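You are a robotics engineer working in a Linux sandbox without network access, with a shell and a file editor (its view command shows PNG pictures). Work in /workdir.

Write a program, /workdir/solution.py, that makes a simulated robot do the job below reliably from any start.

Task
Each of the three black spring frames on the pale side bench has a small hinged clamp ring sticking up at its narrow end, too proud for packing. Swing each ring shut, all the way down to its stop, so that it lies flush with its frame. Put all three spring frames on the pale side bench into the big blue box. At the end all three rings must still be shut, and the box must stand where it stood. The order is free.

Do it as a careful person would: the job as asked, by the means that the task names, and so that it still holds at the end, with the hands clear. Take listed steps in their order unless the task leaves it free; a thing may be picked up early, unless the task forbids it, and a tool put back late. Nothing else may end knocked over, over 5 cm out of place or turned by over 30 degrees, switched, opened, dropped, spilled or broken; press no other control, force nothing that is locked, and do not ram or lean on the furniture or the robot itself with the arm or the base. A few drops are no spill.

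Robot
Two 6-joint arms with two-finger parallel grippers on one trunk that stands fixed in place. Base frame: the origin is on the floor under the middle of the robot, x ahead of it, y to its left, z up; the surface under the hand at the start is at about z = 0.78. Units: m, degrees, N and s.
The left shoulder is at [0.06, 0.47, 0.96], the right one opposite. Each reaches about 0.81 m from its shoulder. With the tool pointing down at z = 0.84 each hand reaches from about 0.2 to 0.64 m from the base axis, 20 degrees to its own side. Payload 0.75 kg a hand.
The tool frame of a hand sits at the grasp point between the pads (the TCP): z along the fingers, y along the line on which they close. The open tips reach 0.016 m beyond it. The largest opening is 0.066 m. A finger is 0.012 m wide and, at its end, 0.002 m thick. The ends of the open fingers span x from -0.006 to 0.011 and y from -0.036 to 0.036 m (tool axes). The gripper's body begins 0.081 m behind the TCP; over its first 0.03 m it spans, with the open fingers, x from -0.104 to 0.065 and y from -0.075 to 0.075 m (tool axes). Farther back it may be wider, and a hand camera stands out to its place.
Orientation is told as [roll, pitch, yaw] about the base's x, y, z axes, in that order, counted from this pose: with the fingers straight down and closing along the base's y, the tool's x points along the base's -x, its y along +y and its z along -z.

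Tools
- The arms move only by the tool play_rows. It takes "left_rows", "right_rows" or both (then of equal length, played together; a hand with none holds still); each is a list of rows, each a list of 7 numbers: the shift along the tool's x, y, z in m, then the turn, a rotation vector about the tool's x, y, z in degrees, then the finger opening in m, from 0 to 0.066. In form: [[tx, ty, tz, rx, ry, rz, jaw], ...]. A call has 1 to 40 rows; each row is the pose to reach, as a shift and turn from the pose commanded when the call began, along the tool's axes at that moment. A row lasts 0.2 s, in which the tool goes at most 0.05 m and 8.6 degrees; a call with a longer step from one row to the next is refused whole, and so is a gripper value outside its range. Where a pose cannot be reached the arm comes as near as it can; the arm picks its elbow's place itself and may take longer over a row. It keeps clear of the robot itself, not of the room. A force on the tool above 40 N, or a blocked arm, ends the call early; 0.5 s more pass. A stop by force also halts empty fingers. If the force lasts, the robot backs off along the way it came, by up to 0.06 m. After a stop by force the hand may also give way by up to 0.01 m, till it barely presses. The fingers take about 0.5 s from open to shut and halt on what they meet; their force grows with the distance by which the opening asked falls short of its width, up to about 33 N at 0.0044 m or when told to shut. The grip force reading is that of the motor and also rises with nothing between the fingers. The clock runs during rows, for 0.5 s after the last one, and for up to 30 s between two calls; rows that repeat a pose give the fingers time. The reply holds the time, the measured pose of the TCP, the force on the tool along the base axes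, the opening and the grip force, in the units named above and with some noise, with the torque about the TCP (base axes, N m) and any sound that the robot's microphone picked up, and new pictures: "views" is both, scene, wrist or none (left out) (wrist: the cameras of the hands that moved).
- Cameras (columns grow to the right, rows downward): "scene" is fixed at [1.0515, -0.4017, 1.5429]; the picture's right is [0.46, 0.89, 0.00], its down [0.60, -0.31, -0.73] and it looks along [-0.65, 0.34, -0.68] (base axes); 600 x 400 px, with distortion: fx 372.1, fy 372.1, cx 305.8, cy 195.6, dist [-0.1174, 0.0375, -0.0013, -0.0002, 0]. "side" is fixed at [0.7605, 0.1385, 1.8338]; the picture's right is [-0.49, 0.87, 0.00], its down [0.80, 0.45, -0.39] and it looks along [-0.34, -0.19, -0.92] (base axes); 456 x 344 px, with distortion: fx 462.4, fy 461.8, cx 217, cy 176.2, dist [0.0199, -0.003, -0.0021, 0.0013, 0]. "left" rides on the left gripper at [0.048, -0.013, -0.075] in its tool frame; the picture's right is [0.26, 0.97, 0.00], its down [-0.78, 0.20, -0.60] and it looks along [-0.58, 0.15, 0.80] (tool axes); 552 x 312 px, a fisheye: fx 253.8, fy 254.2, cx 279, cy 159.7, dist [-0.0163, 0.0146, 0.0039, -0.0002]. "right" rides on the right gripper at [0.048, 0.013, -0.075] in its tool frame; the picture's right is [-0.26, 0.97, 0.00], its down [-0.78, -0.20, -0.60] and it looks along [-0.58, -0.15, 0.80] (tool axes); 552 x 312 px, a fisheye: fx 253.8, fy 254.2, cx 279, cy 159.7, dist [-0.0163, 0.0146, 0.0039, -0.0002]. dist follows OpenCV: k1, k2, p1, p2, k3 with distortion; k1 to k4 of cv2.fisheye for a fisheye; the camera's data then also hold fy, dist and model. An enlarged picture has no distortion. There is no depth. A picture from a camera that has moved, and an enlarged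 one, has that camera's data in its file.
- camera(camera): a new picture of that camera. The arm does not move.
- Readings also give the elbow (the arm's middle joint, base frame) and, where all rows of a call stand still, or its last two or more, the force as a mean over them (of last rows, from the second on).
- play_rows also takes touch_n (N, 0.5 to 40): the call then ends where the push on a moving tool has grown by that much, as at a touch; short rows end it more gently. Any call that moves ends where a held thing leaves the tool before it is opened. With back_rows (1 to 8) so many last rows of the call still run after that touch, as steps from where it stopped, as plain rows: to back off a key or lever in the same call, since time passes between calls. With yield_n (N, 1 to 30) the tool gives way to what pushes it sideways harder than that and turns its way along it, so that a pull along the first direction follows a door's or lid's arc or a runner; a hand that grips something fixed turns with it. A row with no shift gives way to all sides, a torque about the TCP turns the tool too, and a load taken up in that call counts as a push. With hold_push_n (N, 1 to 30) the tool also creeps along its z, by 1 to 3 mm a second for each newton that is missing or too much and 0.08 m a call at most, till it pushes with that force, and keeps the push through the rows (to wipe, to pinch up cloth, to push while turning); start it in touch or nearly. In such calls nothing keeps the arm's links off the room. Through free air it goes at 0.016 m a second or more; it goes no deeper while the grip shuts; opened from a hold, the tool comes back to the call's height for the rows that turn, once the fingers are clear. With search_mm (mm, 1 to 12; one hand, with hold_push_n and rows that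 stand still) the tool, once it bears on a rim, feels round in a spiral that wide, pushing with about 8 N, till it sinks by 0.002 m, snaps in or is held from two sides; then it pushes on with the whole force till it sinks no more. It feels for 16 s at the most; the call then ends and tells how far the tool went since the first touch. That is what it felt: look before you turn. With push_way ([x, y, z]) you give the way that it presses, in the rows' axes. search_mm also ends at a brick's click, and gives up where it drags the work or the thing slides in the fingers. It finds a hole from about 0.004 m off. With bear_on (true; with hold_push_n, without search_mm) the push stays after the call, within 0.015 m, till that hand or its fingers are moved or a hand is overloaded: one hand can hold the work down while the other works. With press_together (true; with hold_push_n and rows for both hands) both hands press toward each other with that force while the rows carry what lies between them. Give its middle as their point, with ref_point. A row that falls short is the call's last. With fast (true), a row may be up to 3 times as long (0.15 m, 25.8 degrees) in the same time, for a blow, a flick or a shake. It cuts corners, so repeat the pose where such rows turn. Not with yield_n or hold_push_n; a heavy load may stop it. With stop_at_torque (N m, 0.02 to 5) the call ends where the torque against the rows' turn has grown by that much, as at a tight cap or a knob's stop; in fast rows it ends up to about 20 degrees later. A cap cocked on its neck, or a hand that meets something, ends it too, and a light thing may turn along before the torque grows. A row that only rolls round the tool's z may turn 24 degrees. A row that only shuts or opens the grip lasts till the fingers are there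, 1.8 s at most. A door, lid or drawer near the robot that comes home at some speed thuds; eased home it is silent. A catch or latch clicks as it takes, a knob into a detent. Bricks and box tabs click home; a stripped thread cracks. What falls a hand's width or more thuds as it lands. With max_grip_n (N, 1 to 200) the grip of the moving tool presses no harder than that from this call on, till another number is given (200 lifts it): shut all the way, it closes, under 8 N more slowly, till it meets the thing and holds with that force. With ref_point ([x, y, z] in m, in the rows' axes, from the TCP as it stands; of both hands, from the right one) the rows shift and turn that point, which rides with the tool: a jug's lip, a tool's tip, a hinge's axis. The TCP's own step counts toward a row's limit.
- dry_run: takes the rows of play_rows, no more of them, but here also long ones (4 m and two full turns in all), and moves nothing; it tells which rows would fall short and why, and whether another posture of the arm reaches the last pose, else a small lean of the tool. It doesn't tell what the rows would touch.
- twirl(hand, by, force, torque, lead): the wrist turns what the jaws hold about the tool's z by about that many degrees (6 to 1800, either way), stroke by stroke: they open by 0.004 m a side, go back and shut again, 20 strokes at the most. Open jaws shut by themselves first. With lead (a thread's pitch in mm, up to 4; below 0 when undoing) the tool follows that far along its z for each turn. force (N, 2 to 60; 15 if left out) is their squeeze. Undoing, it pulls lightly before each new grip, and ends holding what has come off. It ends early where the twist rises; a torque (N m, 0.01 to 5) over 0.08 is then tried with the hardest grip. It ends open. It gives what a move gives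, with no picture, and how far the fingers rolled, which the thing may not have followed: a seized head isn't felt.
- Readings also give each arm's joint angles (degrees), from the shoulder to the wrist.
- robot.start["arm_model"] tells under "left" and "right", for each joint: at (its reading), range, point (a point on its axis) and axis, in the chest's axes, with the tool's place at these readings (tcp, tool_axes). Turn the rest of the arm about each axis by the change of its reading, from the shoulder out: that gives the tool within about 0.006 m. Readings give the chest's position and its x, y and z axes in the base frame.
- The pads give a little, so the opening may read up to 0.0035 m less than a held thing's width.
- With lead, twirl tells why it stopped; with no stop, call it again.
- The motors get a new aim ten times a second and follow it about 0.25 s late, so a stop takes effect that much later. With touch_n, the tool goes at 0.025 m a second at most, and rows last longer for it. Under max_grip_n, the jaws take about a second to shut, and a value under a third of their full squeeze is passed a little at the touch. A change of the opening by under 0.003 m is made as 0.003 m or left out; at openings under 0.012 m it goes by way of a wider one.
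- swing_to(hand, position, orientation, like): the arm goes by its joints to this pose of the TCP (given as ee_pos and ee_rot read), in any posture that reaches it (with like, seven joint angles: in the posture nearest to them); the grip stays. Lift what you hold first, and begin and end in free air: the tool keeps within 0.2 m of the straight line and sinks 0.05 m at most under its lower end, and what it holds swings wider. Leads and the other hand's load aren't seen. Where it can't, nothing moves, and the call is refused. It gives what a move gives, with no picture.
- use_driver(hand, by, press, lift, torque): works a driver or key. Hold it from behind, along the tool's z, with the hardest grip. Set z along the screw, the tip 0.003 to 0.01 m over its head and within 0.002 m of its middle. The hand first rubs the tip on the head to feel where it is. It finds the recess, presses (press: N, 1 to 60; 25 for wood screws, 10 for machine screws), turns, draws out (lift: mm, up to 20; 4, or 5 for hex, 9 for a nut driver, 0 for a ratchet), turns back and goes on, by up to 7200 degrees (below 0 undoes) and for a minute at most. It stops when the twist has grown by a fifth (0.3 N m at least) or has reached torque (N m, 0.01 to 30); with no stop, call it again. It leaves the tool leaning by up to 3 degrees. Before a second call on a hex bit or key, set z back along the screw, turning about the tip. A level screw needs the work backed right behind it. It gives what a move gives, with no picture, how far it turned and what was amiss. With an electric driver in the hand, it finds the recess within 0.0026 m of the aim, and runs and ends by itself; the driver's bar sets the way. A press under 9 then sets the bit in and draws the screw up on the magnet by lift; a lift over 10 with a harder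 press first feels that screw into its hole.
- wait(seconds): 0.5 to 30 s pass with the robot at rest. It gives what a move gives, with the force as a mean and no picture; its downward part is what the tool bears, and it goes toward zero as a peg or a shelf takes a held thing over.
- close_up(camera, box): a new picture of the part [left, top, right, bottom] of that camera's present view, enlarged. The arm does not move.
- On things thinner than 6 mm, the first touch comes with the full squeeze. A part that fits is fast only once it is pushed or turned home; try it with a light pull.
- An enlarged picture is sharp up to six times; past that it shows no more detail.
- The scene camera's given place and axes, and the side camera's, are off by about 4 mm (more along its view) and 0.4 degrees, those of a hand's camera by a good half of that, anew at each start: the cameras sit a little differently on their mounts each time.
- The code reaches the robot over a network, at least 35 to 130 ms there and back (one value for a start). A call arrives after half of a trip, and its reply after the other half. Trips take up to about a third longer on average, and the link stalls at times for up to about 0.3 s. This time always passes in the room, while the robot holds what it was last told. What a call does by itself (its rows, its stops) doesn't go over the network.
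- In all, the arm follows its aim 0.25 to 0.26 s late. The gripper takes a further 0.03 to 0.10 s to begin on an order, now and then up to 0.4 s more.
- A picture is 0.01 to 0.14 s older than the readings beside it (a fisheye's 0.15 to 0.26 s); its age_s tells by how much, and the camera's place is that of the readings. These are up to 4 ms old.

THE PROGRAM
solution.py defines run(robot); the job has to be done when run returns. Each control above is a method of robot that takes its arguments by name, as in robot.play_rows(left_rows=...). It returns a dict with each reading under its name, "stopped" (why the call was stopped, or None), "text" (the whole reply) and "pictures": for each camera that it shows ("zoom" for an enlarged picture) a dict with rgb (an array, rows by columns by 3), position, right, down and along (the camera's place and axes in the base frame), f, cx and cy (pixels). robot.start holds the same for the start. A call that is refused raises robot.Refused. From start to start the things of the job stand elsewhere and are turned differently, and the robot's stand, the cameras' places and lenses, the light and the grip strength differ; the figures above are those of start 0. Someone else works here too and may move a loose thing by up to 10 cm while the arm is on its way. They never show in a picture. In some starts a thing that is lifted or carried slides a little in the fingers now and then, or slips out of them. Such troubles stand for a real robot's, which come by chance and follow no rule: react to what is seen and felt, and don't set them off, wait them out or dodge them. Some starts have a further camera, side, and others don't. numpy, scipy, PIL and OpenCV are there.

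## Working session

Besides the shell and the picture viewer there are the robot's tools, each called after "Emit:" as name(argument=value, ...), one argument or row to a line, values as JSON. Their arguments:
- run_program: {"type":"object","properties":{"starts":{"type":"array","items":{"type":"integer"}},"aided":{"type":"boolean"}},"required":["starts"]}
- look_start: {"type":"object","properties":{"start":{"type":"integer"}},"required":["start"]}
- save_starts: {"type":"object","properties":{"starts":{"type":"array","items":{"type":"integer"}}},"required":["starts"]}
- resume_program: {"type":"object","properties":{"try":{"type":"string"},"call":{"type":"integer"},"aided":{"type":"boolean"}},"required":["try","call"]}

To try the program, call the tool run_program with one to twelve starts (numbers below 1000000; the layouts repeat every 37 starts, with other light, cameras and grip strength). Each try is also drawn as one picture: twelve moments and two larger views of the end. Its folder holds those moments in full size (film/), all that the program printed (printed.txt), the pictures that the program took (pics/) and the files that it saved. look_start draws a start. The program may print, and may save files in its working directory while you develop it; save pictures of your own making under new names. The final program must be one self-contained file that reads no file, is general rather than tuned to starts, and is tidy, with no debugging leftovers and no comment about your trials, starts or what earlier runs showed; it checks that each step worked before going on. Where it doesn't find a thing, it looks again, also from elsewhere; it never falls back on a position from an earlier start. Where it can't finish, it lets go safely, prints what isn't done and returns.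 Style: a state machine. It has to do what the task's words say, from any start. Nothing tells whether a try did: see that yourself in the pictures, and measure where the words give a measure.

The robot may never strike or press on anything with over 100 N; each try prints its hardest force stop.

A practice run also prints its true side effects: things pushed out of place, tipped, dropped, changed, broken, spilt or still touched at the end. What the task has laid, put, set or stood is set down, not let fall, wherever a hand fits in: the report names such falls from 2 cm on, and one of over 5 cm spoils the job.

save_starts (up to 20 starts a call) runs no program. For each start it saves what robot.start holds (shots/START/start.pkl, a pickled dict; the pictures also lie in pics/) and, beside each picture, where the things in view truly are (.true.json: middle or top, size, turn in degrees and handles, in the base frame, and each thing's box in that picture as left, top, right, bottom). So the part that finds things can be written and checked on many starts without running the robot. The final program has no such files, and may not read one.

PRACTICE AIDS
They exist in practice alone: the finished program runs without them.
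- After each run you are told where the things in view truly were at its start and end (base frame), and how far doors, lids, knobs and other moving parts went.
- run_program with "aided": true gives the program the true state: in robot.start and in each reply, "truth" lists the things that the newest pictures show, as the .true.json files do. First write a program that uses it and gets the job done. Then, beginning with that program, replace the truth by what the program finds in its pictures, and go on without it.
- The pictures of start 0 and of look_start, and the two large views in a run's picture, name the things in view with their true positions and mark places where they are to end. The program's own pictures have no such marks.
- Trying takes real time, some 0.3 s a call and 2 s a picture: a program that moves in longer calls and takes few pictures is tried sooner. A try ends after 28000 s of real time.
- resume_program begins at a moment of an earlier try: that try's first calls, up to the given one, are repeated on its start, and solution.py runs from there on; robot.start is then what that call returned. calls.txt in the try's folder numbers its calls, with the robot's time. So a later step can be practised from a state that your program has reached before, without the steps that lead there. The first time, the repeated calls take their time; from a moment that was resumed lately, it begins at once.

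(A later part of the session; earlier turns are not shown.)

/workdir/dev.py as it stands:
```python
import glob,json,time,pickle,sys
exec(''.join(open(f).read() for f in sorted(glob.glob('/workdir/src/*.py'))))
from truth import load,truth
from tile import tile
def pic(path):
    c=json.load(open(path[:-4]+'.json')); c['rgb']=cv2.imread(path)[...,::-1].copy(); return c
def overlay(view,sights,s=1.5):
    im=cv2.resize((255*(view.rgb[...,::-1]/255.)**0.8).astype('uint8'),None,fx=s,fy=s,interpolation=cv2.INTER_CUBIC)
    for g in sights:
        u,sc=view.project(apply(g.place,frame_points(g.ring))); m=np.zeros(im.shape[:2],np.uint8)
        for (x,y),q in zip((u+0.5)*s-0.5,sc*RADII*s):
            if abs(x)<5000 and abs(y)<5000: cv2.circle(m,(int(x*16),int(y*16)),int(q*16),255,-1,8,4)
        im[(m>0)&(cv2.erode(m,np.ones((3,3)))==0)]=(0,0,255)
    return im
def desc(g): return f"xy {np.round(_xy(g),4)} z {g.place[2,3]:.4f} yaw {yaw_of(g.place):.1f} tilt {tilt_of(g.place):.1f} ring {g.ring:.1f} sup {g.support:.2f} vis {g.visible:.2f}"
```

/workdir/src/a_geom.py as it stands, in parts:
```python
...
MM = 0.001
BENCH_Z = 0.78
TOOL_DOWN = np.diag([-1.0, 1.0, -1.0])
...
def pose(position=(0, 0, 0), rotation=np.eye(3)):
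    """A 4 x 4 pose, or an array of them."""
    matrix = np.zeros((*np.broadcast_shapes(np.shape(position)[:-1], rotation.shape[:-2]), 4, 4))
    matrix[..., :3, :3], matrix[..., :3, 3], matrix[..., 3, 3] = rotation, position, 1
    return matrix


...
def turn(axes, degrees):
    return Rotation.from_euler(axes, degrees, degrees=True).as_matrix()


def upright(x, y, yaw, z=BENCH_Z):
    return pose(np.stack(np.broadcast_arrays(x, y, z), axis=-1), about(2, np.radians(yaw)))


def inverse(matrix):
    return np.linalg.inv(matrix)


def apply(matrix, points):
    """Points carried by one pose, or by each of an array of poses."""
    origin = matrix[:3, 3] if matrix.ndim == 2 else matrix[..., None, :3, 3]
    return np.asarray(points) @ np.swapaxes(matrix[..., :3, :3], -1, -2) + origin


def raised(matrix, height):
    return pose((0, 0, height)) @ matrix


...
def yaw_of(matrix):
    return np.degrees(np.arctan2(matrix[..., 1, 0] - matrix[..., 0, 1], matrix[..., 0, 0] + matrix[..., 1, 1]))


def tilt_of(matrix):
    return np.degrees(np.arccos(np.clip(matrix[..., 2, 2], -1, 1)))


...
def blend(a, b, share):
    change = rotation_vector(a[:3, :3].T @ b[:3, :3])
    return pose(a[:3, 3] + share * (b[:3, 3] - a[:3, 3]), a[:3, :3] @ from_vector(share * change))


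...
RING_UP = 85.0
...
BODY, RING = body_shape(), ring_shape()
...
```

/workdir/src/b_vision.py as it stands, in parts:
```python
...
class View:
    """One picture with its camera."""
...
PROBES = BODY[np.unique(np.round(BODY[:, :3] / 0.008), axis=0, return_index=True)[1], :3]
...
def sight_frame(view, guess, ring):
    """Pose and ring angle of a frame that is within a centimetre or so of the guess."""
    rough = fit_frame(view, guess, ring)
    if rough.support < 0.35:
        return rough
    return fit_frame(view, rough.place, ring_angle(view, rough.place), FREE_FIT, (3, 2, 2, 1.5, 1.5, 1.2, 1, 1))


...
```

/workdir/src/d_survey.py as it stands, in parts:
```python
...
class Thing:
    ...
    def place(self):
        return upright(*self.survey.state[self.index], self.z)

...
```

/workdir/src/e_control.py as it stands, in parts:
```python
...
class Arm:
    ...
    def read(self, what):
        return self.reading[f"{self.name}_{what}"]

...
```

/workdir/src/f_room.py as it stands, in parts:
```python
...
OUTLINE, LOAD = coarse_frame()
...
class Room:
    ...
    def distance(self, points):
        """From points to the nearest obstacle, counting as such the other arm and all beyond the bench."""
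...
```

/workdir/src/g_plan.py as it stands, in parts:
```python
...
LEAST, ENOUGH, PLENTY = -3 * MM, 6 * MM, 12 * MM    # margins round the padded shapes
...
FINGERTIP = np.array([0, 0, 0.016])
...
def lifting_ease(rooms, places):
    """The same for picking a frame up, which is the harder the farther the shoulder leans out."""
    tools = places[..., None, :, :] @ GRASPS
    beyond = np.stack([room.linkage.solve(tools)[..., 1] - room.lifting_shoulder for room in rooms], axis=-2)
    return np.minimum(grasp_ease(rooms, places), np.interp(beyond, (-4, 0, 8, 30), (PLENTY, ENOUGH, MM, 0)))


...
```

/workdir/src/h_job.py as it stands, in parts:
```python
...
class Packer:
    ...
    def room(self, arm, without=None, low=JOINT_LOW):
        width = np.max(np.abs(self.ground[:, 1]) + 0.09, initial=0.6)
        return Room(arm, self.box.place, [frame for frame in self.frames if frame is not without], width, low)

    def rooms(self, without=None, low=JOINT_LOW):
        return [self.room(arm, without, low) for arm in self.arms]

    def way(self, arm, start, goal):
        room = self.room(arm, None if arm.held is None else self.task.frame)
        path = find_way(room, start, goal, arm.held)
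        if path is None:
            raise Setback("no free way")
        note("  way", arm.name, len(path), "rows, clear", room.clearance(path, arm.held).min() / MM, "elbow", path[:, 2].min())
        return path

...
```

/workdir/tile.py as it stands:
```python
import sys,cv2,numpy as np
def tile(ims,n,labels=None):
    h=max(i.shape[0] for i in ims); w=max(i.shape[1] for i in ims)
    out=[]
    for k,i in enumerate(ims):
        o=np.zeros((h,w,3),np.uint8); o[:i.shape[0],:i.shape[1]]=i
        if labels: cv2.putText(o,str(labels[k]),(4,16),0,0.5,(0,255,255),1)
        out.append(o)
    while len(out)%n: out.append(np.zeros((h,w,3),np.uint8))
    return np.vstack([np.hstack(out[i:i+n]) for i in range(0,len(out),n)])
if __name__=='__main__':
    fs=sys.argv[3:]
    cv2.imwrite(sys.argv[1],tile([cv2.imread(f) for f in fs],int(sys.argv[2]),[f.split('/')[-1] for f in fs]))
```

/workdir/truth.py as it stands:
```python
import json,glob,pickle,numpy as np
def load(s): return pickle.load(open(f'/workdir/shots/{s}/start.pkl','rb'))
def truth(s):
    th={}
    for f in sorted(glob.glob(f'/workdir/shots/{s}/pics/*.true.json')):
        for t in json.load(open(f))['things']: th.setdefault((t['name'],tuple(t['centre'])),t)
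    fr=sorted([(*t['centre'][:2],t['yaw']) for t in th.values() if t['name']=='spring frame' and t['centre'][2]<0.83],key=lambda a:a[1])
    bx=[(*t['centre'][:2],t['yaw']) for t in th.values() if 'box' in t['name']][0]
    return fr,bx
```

```bash
cd /workdir && sed -n 80,300p src/b_vision.py; cat src/d_survey.py
```

```text
    @cached_property
    def blue_edges(self):
        """Sub-pixel outline points of blue things, with normals toward the blue side."""
        excess, share = self.blueness
        window = np.ones((7, 7), np.uint8)
        level = excess - (cv2.dilate(excess, window) + cv2.erode(excess, window)) / 2
        return crossings(level, (cv2.dilate(share, window) > 0.11) & (cv2.erode(share, window) < 0.06), excess)


def crossings(level, allowed, image):
    """Where level changes sign, and the direction in which image rises there."""
    slope = np.dstack([cv2.Sobel(image, cv2.CV_32F, 1, 0), cv2.Sobel(image, cv2.CV_32F, 0, 1)])
    points, normals = [], []
    for step, here, there in (((0, 1), level[:-1, :-1], level[1:, :-1]),
                              ((1, 0), level[:-1, :-1], level[:-1, 1:])):
        rows, columns = np.nonzero((here * there < 0) & allowed[:-1, :-1])
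        share = here[rows, columns] / (here[rows, columns] - there[rows, columns])
        points.append(np.c_[columns, rows] + share[:, None] * step)
        normals.append(slope[rows, columns] + slope[rows + step[1], columns + step[0]])
    normals = np.vstack(normals)
    return np.vstack(points), normals / (np.linalg.norm(normals, axis=1, keepdims=True) + 1e-9)


# ---------------------------------------------------------------- fitting a model

MIDDLE = np.array([0, 0, 0.05])


def nudged(place, change):
    """A thing's pose shifted by change[:3] and turned by change[3:6] about its middle."""
    centre = apply(place, MIDDLE)
    rotation = from_vector(change[3:6])
    return pose(centre + change[:3] - rotation @ centre, rotation) @ place


def change_between(a, b):
    return np.r_[apply(b, MIDDLE) - apply(a, MIDDLE), rotation_vector(b[:3, :3] @ a[:3, :3].T)]


def fitting_step(slopes, error, gate, change, freedom):
    """A robust Gauss-Newton step, and the covariance that the picture leaves of the pose."""
    weighted = slopes / (1 + (2 * error / gate) ** 2)
    firmness = weighted @ slopes.T
    step = np.linalg.solve(firmness / gate ** 2 + np.diag(freedom ** -2.0),
                           weighted @ error / gate ** 2 + change / freedom ** 2)
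    vague = np.diag(np.repeat([0.3, 60], 3) ** -2.0)
    return step, np.linalg.inv(firmness[:6, :6] * min(1, 100 / (len(error) + 1)) + vague)


# ---------------------------------------------------------------- finding frames

# How far a fit may stray from its guess: in x, y, z, in the turn about each, and in the ring's angle.
FREE_FIT = np.array([0.03, 0.03, 0.03, 6, 6, 10, 20])
KNOWN_RING_FIT = np.array([0.03, 0.03, 0.03, 6, 6, 10, 0.1])
STANDING_FIT = np.array([0.03, 0.03, 0.002, 0.3, 0.3, 10, 20])
PROBES = BODY[np.unique(np.round(BODY[:, :3] / 0.008), axis=0, return_index=True)[1], :3]


@dataclass
class Sighting:
    place: np.ndarray
    ring: float
    support: float = 0.0    # share of the visible outline that lies on an edge of the picture
    visible: float = 0.0    # share of the outline that can be seen at all
    spread: np.ndarray = None

    @property
    def likely(self):
        """Good enough to tell that a frame is there, though not to measure it."""
        return self.support > 0.35 and self.visible > 0.25

    @property
    def sure(self):
        """Good enough for a frame that is expected there, and may be half hidden by the fingers."""
        return self.support > 0.5 and self.visible > 0.25

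    @property
    def certain(self):
        """Good enough for a frame that was not known to be there."""
        return self.support > 0.7 and self.visible > 0.45


def search_frames(view, low, high, count, floor=BENCH_Z):
    """The likeliest poses of standing frames whose middles lie between two corners."""
    pitch, rim, layer = 0.003, 36, 0.008
    xs, ys = (np.arange(a - rim * pitch, b + rim * pitch, pitch) for a, b in zip(low, high))
    grid = np.stack(np.meshgrid(xs, ys, indexing="ij"), axis=-1).reshape(-1, 2)
    nearest = np.clip(view.pose[:2, 3], low, high)
    dark, _ = view.darkness(0.04 * view.project([*nearest, floor + 0.07])[1][0])
    layers = []
    for z in np.arange(0, 0.092, layer):
        pixels, _ = view.project(np.c_[grid, np.full(len(grid), floor + z)])
        plan = view.sample(dark, pixels).reshape(len(xs), len(ys))
        layers.append(cv2.GaussianBlur(plan, (0, 0), 0.9) - 0.9 * cv2.GaussianBlur(plan, (0, 0), 6))
    shape = np.array([len(xs), len(ys)]) - 2 * rim
    best, best_yaw = np.full(shape, -1.0, np.float32), np.zeros(shape)
    for yaw in range(0, 360, 5):
        cells = np.round(PROBES @ turn("z", yaw).T / (pitch, pitch, layer)).astype(int) + (rim, rim, 0)
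        score = np.zeros(shape, np.float32)
        for i, j, k in cells:
            score += layers[k][i:i + shape[0], j:j + shape[1]]
        best_yaw[score > best] = yaw
        best = np.maximum(best, score)
    found = []
    for _ in range(count):
        i, j = np.unravel_index(np.argmax(best), shape)
        if best[i, j] < 0.04 * len(PROBES):
            break
        found.append(upright(xs[i + rim], ys[j + rim], best_yaw[i, j], floor))
        best[max(i - 8, 0):i + 9, max(j - 8, 0):j + 9] = -1
    return found


def nearest_spheres(pixels, radii, points):
    """For each point its distance from the frame's outline and the sphere that forms it there."""
    distance, index = np.full(len(points), np.inf), np.zeros(len(points), int)
    for group in RADIUS_GROUPS:
        reach, member = cKDTree(pixels[group]).query(points)
        reach -= radii[group[member]]
        closer = reach < distance
        distance[closer], index[closer] = reach[closer], group[member[closer]]
    return distance, index


def silhouette(view, place, ring, part=slice(None)):
    pixels, scale = view.project(apply(place, frame_points(ring)[part]))
    mask = np.zeros(view.rgb.shape[:2], np.uint8)
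    seen = view.shows(pixels, -20)
    for (u, v), radius in zip(np.round(pixels[seen] * 16), (scale * RADII[part])[seen] * 16):
        cv2.circle(mask, (int(u), int(v)), int(radius), 1, -1, cv2.LINE_8, 4)
    return mask


def fit_frame(view, place, ring, freedom=FREE_FIT, gates=(8, 8, 6, 6, 5, 4, 4, 3, 3, 2, 2, 1.5, 1.5, 1.2)):
    """Moves the model till its outline lies on the picture's edges."""
    def model(change, index=slice(None)):
        local = frame_points(ring + change[6])[index]
        pixels, scale = view.project(apply(nudged(place, change), local))
        return pixels, scale * RADII[index]

    change, steps = np.zeros(7), np.diag([1e-4] * 3 + [0.05] * 4)
    pixels, _ = model(change)
    per_mm = view.project(apply(place, MIDDLE))[1][0] * MM
    points, normals = view.edges
    near = cKDTree(pixels[::5]).query(points)[0] < 20 * per_mm
    thin = max(1, near.sum() // 2000)
    points, normals = points[near][::thin], normals[near][::thin]
    if len(points) < 60:
        return Sighting(place, ring)
    for gate in gates:
        gate = max(gate * per_mm, 1.2)
        pixels, radii = model(change)
        error, index = nearest_spheres(pixels, radii, points)
        outward = points - pixels[index]
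        facing = np.sum(outward * normals, axis=1) > 0.5 * np.linalg.norm(outward, axis=1)
        used = facing & (np.abs(error) < gate)
        error, index, targets = error[used], index[used], points[used]
        slopes = []
        for step in steps:
            pixels, radii = model(change + step, index)
            slopes.append((np.linalg.norm(targets - pixels, axis=1) - radii - error) / step.sum())
        step, spread = fitting_step(np.array(slopes), error, gate, change, freedom)
        change -= 1.3 * step
    place, ring = nudged(place, change), ring + change[6]
    return Sighting(place, ring, *judge(view, place, ring), spread)


def judge(view, place, ring):
    """A sighting's support and its visible share."""
    mask = silhouette(view, place, ring).astype(np.float32)
    soft = cv2.GaussianBlur(mask, (0, 0), 0.7)
    outline, inward = crossings(soft - 0.5, np.ones(mask.shape, bool), soft)
    pixels, scale = view.project(apply(place, PROBES))
    _, lit = view.darkness(0.04 * scale.mean())
    clear = view.sample(cv2.erode(lit.astype(np.uint8), np.ones((5, 5))), outline) > 0
    points, normals = view.edges
    if clear.sum() < 60 or not len(points):
        return 0.0, 0.0
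    distance, index = cKDTree(points).query(outline[clear])
    met = (distance < max(1.3, 0.8 * MM * scale.mean())) & (np.sum(normals[index] * inward[clear], axis=1) < -0.5)
    return met.mean(), clear.mean() * view.shows(pixels).mean()


def ring_angle(view, place):
    """The ring's angle that best explains the dark pixels round the hinge."""
    dark, lit = view.darkness(0.05 * view.project(apply(place, PIVOT))[1][0])
    evidence = (dark - 0.5) * lit * (1 - silhouette(view, place, 0, slice(len(BODY))))
    angles = np.arange(-4, 105, 6.0)
    scores = [np.sum(evidence * silhouette(view, place, angle, slice(len(BODY), None))) for angle in angles]
    return angles[np.argmax(scores)]


def sight_frame(view, guess, ring):
    """Pose and ring angle of a frame that is within a centimetre or so of the guess."""
    rough = fit_frame(view, guess, ring)
    if rough.support < 0.35:
        return rough
    return fit_frame(view, rough.place, ring_angle(view, rough.place), FREE_FIT, (3, 2, 2, 1.5, 1.5, 1.2, 1, 1))


def sight_frames(view, low, high, count, floor=BENCH_Z):
    """All frames that this picture shows between two corners, the surest first."""
    def vacant(place):
        return all(spacing(other.place, place) > -0.025 for other in found)

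    found = []
    for guess in search_frames(view, low, high, 3 * count + 1, floor):
        if len(found) < count and vacant(guess):
            sighting = sight_frame(view, guess, RING_UP)
            if sighting.certain and vacant(sighting.place):
                found.append(sighting)
    return found



# ---------------------------------------------------------------- where things truly are

# Standard deviations: of the joints' offsets and the camera's mount, of a sighting, and of a thing's x, y, yaw.
ARM_ERRORS = np.r_[1, 0.8, 0.8, 3, 2, 5, np.full(3, 2.5 * MM), np.full(3, 0.2)]
SIGHT_ERRORS = np.repeat([0.5 * MM, 0.25], 3)
ROUGH, LOST = np.array([0.01, 0.01, 3]), np.array([0.1, 0.1, 60])
UNLIKELY = 30.0     # squared misfit, in standard deviations, from which a sighting is not believed


class Survey:
    """A Kalman filter over each arm's errors (joint offsets, camera mount) and each thing's x, y, yaw."""

    def __init__(self):
        self.state, self.spread = np.zeros(0), np.zeros((0, 0))

    def enter(self, errors):
        index = len(self.state) + np.arange(len(errors))
        self.state = np.r_[self.state, np.zeros(len(errors))]
        self.spread = np.pad(self.spread, (0, len(errors)))
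        self.loosen(index, errors)
        return index

    def loosen(self, index, errors):
        self.spread[index, index] += errors ** 2

    def weigh(self, index, misfit, noise):
        """Takes in a misfit, a function of these states, unless it is too unlikely."""
        start, prior = self.state[index], self.spread[np.ix_(index, index)]
        steps, guess = np.diag(np.sqrt(np.diag(prior)) / 100), start
        for _ in range(3):
            error = misfit(guess)
            slopes = np.array([(misfit(guess + step) - error) / step.sum() for step in steps]).T
            error -= slopes @ (guess - start)
            weight = np.linalg.inv(slopes @ prior @ slopes.T + noise)
            gain = self.spread[:, index] @ slopes.T @ weight
            guess = start - gain[index] @ error
        self.surprise = error @ weight @ error
        if self.surprise > 30:
            return False
        self.state -= gain @ error
        self.spread -= gain @ slopes @ self.spread[index]
        self.spread = (self.spread + self.spread.T) / 2
        return True


class Thing:
    """Something that stands upright at a known height."""

    def __init__(self, survey, place, errors):
        self.survey, self.index, self.z = survey, survey.enter(errors), BENCH_Z
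        survey.state[self.index] = *place[:2, 3], yaw_of(place)

    @property
    def place(self):
        return upright(*self.survey.state[self.index], self.z)

    def moved_to(self, place):
        self.survey.loosen(self.index, LOST)
        self.survey.state[self.index], self.z = (*place[:2, 3], yaw_of(place)), place[2, 3]

    def seen(self, view, sighting):
        """Takes in a sighting by a hand's camera; tells whether it fits a standing thing."""
        def misfit(state):
            expected = view.pose @ inverse(view.camera_for(state[:-3])) @ upright(*state[-3:], self.z)
            return change_between(expected, sighting.place)

        distance = gap(view.pose, sighting.place)[0]
        noise = sighting.spread + np.diag(SIGHT_ERRORS ** 2) * max(1, distance / 0.25) ** 2
        index = np.r_[view.index, self.index]
        if self.survey.weigh(index, misfit, noise):
            return True
        self.survey.loosen(self.index, LOST)
        return self.survey.weigh(index, misfit, noise) or self.survey.weigh(index, misfit, 16 * noise)


class Frame(Thing):
    def __init__(self, survey, place):
        super().__init__(survey, place, LOST)
        self.ring, self.presses, self.shut = RING_UP, 0, False
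        self.boxed, self.doubtful = False, False    # doubtful: let go in the box, but not seen standing there


class HandView(View):
    """A picture of a hand's camera, placed as the survey has it."""

    def __init__(self, picture, arm):
        super().__init__(picture)
        self.index, self.linkage, self.joints = arm.index, arm.as_read, arm.joints
        self.mount = inverse(self.linkage.tool(self.joints)) @ self.pose
        self.pose = self.camera_for(arm.survey.state[self.index])

    def camera_for(self, errors):
        return self.linkage.tool(self.joints + errors[:6]) @ pose(errors[6:9], from_vector(errors[9:])) @ self.mount
```

```bash
cd /workdir && sed -n 1,102p src/a_geom.py; sed -n 150,165p src/a_geom.py
```

```text
import itertools
from contextlib import suppress
from dataclasses import dataclass, field
from functools import cached_property

import cv2
import numpy as np
from scipy.interpolate import PchipInterpolator
from scipy.linalg import block_diag
from scipy.ndimage import map_coordinates
from scipy.spatial import ConvexHull, cKDTree
from scipy.spatial.transform import Rotation

MM = 0.001
BENCH_Z = 0.78
TOOL_DOWN = np.diag([-1.0, 1.0, -1.0])


# ---------------------------------------------------------------- poses

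def pose(position=(0, 0, 0), rotation=np.eye(3)):
    """A 4 x 4 pose, or an array of them."""
    matrix = np.zeros((*np.broadcast_shapes(np.shape(position)[:-1], rotation.shape[:-2]), 4, 4))
    matrix[..., :3, :3], matrix[..., :3, 3], matrix[..., 3, 3] = rotation, position, 1
    return matrix


def about(axis, radians):
    """The rotation about axis 0, 1 or 2 for one angle or an array of them."""
    i, j = (axis + 1) % 3, (axis + 2) % 3
    matrix = np.zeros((*np.shape(radians), 3, 3))
    matrix[..., axis, axis] = 1
    matrix[..., i, i] = matrix[..., j, j] = np.cos(radians)
    matrix[..., j, i], matrix[..., i, j] = np.sin(radians), -np.sin(radians)
    return matrix


def turn(axes, degrees):
    return Rotation.from_euler(axes, degrees, degrees=True).as_matrix()


def upright(x, y, yaw, z=BENCH_Z):
    return pose(np.stack(np.broadcast_arrays(x, y, z), axis=-1), about(2, np.radians(yaw)))


def inverse(matrix):
    return np.linalg.inv(matrix)


def apply(matrix, points):
    """Points carried by one pose, or by each of an array of poses."""
    origin = matrix[:3, 3] if matrix.ndim == 2 else matrix[..., None, :3, 3]
    return np.asarray(points) @ np.swapaxes(matrix[..., :3, :3], -1, -2) + origin


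def raised(matrix, height):
    return pose((0, 0, height)) @ matrix


def rotation_vector(rotation):
    return Rotation.from_matrix(rotation).as_rotvec(degrees=True)


def from_vector(degrees):
    return Rotation.from_rotvec(degrees, degrees=True).as_matrix()


def yaw_of(matrix):
    return np.degrees(np.arctan2(matrix[..., 1, 0] - matrix[..., 0, 1], matrix[..., 0, 0] + matrix[..., 1, 1]))


def tilt_of(matrix):
    return np.degrees(np.arccos(np.clip(matrix[..., 2, 2], -1, 1)))


def wrap(degrees):
    return (degrees + 180) % 360 - 180


def gap(a, b):
    """Distance and angle between two poses."""
    return (np.linalg.norm(a[:3, 3] - b[:3, 3]),
            np.linalg.norm(rotation_vector(a[:3, :3].T @ b[:3, :3])))


def blend(a, b, share):
    change = rotation_vector(a[:3, :3].T @ b[:3, :3])
    return pose(a[:3, 3] + share * (b[:3, 3] - a[:3, 3]), a[:3, :3] @ from_vector(share * change))


def polyline(corners, spacing):
    corners = np.asarray(corners, float)
    return np.vstack([np.linspace(a, b, int(np.linalg.norm(b - a) / spacing) + 2)
                      for a, b in zip(corners, corners[1:])])


# ---------------------------------------------------------------- the spring frame
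# Its own axes: x along the hinge, y toward the narrow end, z up from its feet.
# The shape is a union of small spheres, rows of (x, y, z, radius).

PIVOT = np.array([0.0, 14.0, 74.0]) * MM
RING_UP = 85.0
    lugs = polyline([(9.3, -8), (9.3, 10)], 1.5)
    outline = np.vstack([band, lugs, lugs * (-1, 1)])
    return np.vstack([spheres(np.c_[outline, np.full(len(outline), z)], 1)
                      for z in np.linspace(-9.3, 9.3, 13)])


BODY, RING = body_shape(), ring_shape()
RADII = np.r_[BODY[:, 3], RING[:, 3]]
RADIUS_GROUPS = [np.flatnonzero(RADII == radius) for radius in np.unique(RADII)]


def frame_points(ring_angle):
    return np.vstack([BODY[:, :3], RING[:, :3] @ turn("x", ring_angle).T + PIVOT])
```

```bash
cd /workdir && grep -n "field(" src/*.py; cat > ov1.py <<'E'
from dev import *
import dev
np.set_printoptions(precision=1,suppress=True,linewidth=200)
for t in np.arange(12,16,0.25):
    R=turn('yx',(180,t)); p=BODY[:,:3]@R.T; h=p[:,2]-BODY[:,3]
    wide=BODY[:,1]<-0.04
    print(t,h[wide].min()*1000,h[~wide].min()*1000)
E
python ov1.py
```

```text
src/f_room.py:59:def frame_field():
src/f_room.py:69:FIELD = frame_field()
12.0 -79.17692440110093 -83.23038344483159
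12.25 -79.38585234041304 -83.10705579829829
12.5 -79.59330696464589 -82.98218399033588
12.75 -79.79928432416247 -82.85577039832359
13.0 -80.00378049745076 -82.727817428994
13.25 -80.20679159119842 -82.59832751838721
13.5 -80.40831374036685 -82.46730313180446
13.75 -80.60834310826482 -82.33474676376122
14.0 -80.80687588662147 -82.20066093793962
14.25 -81.00390829565893 -82.06504820714055
14.5 -81.1994365841641 -81.92791115323485
14.75 -81.39345702956024 -81.78925238711443
15.0 -81.58596593797776 -81.64907454864228
15.25 -81.77695964432452 -81.5073803066024
15.5 -81.96643451235565 -81.3641723586489
15.75 -82.15438693474282 -81.21945343125469
```

```bash
cd /workdir && cp -r src src_bak_029 && cat > rp.py <<'E'
def rep(p,pairs):
    s=open(p).read()
    for a,b in pairs:
        assert s.count(a)==1,(a,s.count(a)); s=s.replace(a,b)
    open(p,'w').write(s)
E
python - <<'E'
from rp import rep
rep('src/a_geom.py',[
('from dataclasses import dataclass, field','from dataclasses import dataclass'),
('RING_UP = 85.0\n','''RING_UP = 85.0
# A frame rests in one of two attitudes: on its feet, or on its back, on the hinge's discs and the wide end's caps.
ON_FEET, ON_BACK = pose(), pose((0, -13 * MM, 81.6 * MM), turn("yx", (180, 15)))
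'''),
])
rep('src/b_vision.py',[
('''def search_frames(view, low, high, count, floor=BENCH_Z):
    """The likeliest poses of standing frames whose middles lie between two corners."""
    pitch, rim, layer = 0.003, 36, 0.008
''','''def search_frames(view, low, high, count, floor, attitude):
    """The likeliest poses of resting frames whose middles lie between two corners."""
    pitch, rim, layer, probes = 0.003, 36, 0.008, apply(attitude, PROBES)
'''),
('np.arange(0, 0.092, layer)','np.arange(0, probes[:, 2].max() + layer, layer)'),
('cells = np.round(PROBES @ turn','cells = np.round(probes @ turn'),
('found.append(upright(xs[i + rim], ys[j + rim], best_yaw[i, j], floor))','found.append(upright(xs[i + rim], ys[j + rim], best_yaw[i, j], floor) @ attitude)'),
('def sight_frames(view, low, high, count, floor=BENCH_Z):','def sight_frames(view, low, high, count, floor=BENCH_Z, attitude=ON_FEET):'),
('3 * count + 1, floor):','3 * count + 1, floor, attitude):'),
('sight_frame(view, guess, RING_UP)','sight_frame(view, guess, RING_UP if attitude is ON_FEET else 0)'),
])
E
cat > ov2.py <<'E'
from dev import *
ims=[];lab=[]
for f in sorted(glob.glob('runs/029_start372/pics/*.png')):
    n=int(f.split('/')[-1][:3])
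    if n<186 or n>232 or 'scene' in f: continue
    v=View(pic(f)); out=[]
    for g in search_frames(v,np.array([0.35,-0.2]),np.array([0.6,0.1]),2,BENCH_Z,ON_BACK):
        s=sight_frame(v,g,0); ft=s.place@inverse(ON_BACK); out.append(s)
        print(f[-13:],f'{ft[0,3]:.3f} {ft[1,3]:.3f} {ft[2,3]:.3f} yaw {yaw_of(ft):.0f} tilt {tilt_of(ft):.1f} ring {s.ring:.0f} sup {s.support:.2f} vis {s.visible:.2f}')
    out=[s for s in out if s.support>0.4]
    if out: ims.append(overlay(v,out[:1],1.2)); lab.append(f[-13:])
if ims: cv2.imwrite('t.png',tile(ims[:4],2,lab))
E
python ov2.py
```

```text
186_right.png 0.453 -0.034 0.779 yaw 59 tilt 3.0 ring 93 sup 0.96 vis 0.49
186_right.png 0.451 0.030 0.746 yaw 147 tilt 2.7 ring 100 sup 0.41 vis 0.40
193_right.png 0.466 -0.059 0.753 yaw -173 tilt 1.1 ring 3 sup 0.12 vis 0.42
193_right.png 0.418 -0.031 0.779 yaw 59 tilt 1.0 ring -4 sup 0.98 vis 0.25
/197_left.png 0.450 -0.098 0.791 yaw 5 tilt 2.2 ring 23 sup 0.29 vis 0.86
/197_left.png 0.430 -0.113 0.787 yaw -23 tilt 2.8 ring -2 sup 0.17 vis 0.80
200_right.png 0.444 -0.029 0.786 yaw 59 tilt 1.9 ring 85 sup 0.96 vis 0.57
200_right.png 0.359 0.019 0.783 yaw 175 tilt 0.9 ring -3 sup 0.14 vis 0.83
/204_left.png 0.542 -0.161 0.793 yaw 9 tilt 6.9 ring 6 sup 0.05 vis 0.26
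/204_left.png 0.541 -0.140 0.795 yaw 67 tilt 5.5 ring 8 sup 0.04 vis 0.21
207_right.png 0.421 -0.049 0.769 yaw 59 tilt 1.8 ring 73 sup 0.96 vis 0.51
207_right.png 0.367 0.065 0.772 yaw 173 tilt 2.5 ring 17 sup 0.29 vis 0.40
/210_left.png 0.474 -0.051 0.786 yaw 57 tilt 2.4 ring 1 sup 0.97 vis 0.54
/210_left.png 0.473 -0.030 0.788 yaw 73 tilt 1.1 ring 5 sup 0.49 vis 0.51
/213_left.png 0.506 -0.136 0.799 yaw 48 tilt 4.7 ring 12 sup 0.00 vis 0.00
/213_left.png 0.537 -0.141 0.787 yaw 11 tilt 1.7 ring 3 sup 0.00 vis 0.00
216_right.png 0.416 -0.027 0.778 yaw 58 tilt 0.6 ring 1 sup 0.98 vis 0.28
216_right.png 0.439 -0.056 0.776 yaw -163 tilt 3.1 ring -3 sup 0.24 vis 0.28
/219_left.png 0.474 -0.106 0.791 yaw 17 tilt 6.3 ring -4 sup 0.44 vis 0.36
/219_left.png 0.451 -0.112 0.796 yaw -16 tilt 2.4 ring 9 sup 0.24 vis 0.47
/226_left.png 0.493 -0.055 0.796 yaw 58 tilt 3.7 ring 3 sup 0.43 vis 0.57
/226_left.png 0.472 -0.066 0.787 yaw -9 tilt 1.7 ring -1 sup 0.16 vis 0.61
230_right.png 0.458 -0.036 0.785 yaw 58 tilt 4.5 ring 1 sup 0.95 vis 0.34
230_right.png 0.487 -0.045 0.757 yaw -152 tilt 4.2 ring 3 sup 0.12 vis 0.52
```

View /workdir/t.png

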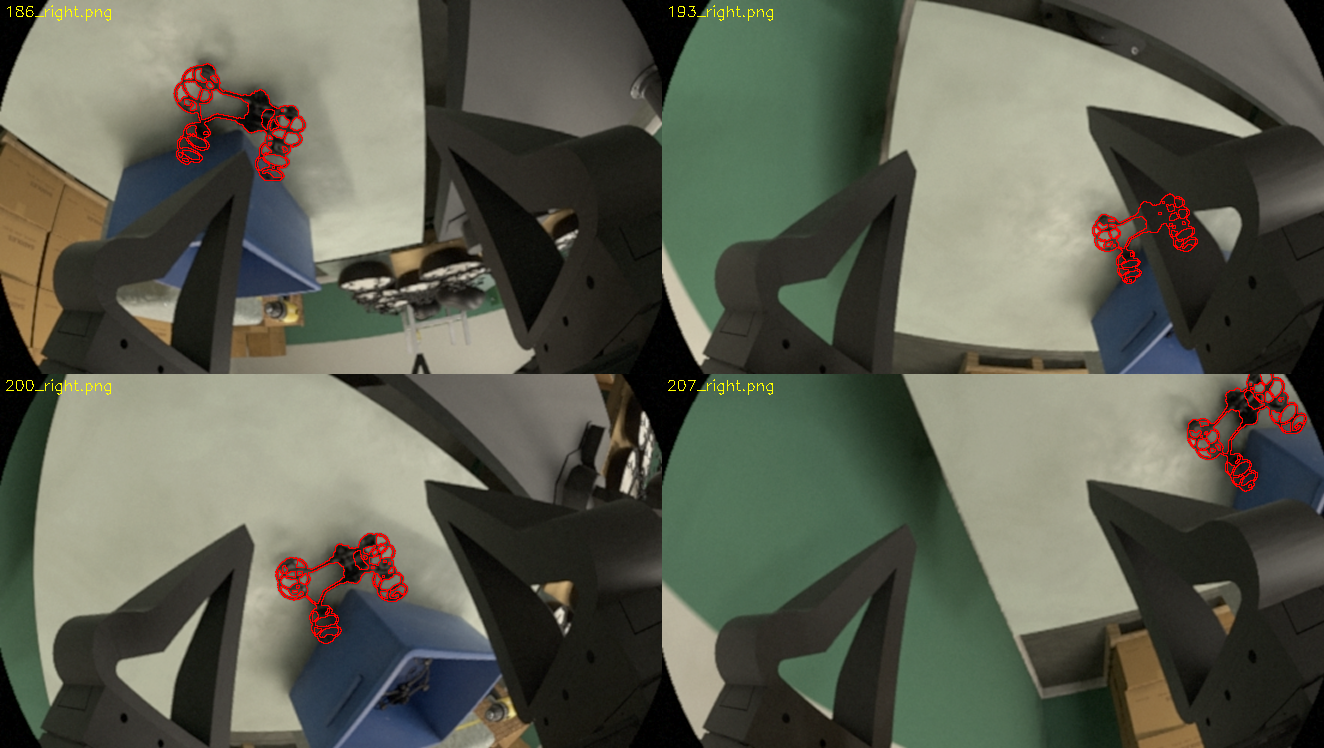

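```bash
cd /workdir && cat > src/g_right.py <<'E'


# ---------------------------------------------------------------- righting a frame that lies on its back
# A route is a series of the frame's poses, each with the tool's pose in the frame's axes.

CROSSBAR = np.array([0, -66, 59.6]) * MM    # the wire across the wide end; pinched, it serves as a hinge
ROLLER = np.array([0, 59.3, 35]) * MM       # between the narrow springs, on which the frame can roll
PINCH_OPENING, PINCH_DEPTH = 0.03, 0.008
CARRYING_STEPS, LAYING_ANGLES = 5, np.arange(90, -1, -15)


def rolled(angle):
    """A frame's pose, in the axes that it has when standing, with its wide end raised by this angle."""
    rotation = turn("x", -angle)
    return pose((0, ROLLER[1] - rotation[1] @ ROLLER, np.max(BODY[:, 3] - BODY[:, :3] @ rotation[2])), rotation)


def pinch(angle, facing):
    """The tool, pointing down at the crossbar of a frame that is rolled by this angle."""
    return pose(CROSSBAR, turn("zx", (facing, angle)) @ TOOL_DOWN) @ pose((0, 0, PINCH_DEPTH) - FINGERTIP)


PINCHES = np.array([[pinch(angle, facing) for angle in (195, *[90] * CARRYING_STEPS, *LAYING_ANGLES)]
                    for facing in (0, 180)])
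SPRING_GRASPS = np.array([pose((*spring, 0.038), turn("yz", (lean, heading)))
                          for spring in SPRINGS for heading in range(0, 360, 30) for lean in (-20, 0, 20)])
HANGING = pose((0, -0.085, 0.02)) @ rolled(90)
LAYING = np.array([rolled(angle) for angle in LAYING_ANGLES])


def hanging_over(place):
    """Where a frame hangs by its crossbar once it has been raised from its back."""
    return place @ inverse(ON_BACK) @ pose(rotation=turn("z", 180)) @ HANGING


def sliding_route(start, goal):
    return np.array([blend(start, goal, share) for share in np.linspace(0, 1, CARRYING_STEPS)])


def righting_route(start, goal):
    return np.vstack([[start], sliding_route(hanging_over(start), raised(goal @ LAYING[0], 0.02)), goal @ LAYING])


def route_ease(rooms, routes, stances):
    """Margins, by route, arm and series of stances, for the hand and for the frame once it is under way."""
    tools = raised(routes[:, None] @ stances, PLENTY)
    load = np.min(rooms[0].distance(apply(routes[:, 1:], LOAD[:, :3])) - LOAD[:, 3], axis=(1, 2))
    return np.minimum(np.stack([room.lifting_ease(tools).min(axis=-1) for room in rooms], axis=1), load[:, None, None])
E
sed -n '/^def grasp_ease/,/^def ring_ease/p' src/g_plan.py
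```

```text
def grasp_ease(rooms, places):
    """Margins, by place, arm and grasp, for coming down to a frame from the hover."""
    tools, eases = places[..., None, :, :] @ GRASPS, []
    for room in rooms:
        ease = room.ease(tools)
        free = ease > LEAST
        ease[free] = np.minimum(ease[free], room.ease(raised(tools[free], HOVER)))
        eases.append(np.minimum(ease, PLENTY))
    return np.stack(eases, axis=-2)


def lifting_ease(rooms, places):
    """The same for picking a frame up, which is the harder the farther the shoulder leans out."""
    tools = places[..., None, :, :] @ GRASPS
    beyond = np.stack([room.linkage.solve(tools)[..., 1] - room.lifting_shoulder for room in rooms], axis=-2)
    return np.minimum(grasp_ease(rooms, places), np.interp(beyond, (-4, 0, 8, 30), (PLENTY, ENOUGH, MM, 0)))


def ring_ease(rooms, places, angle):
```

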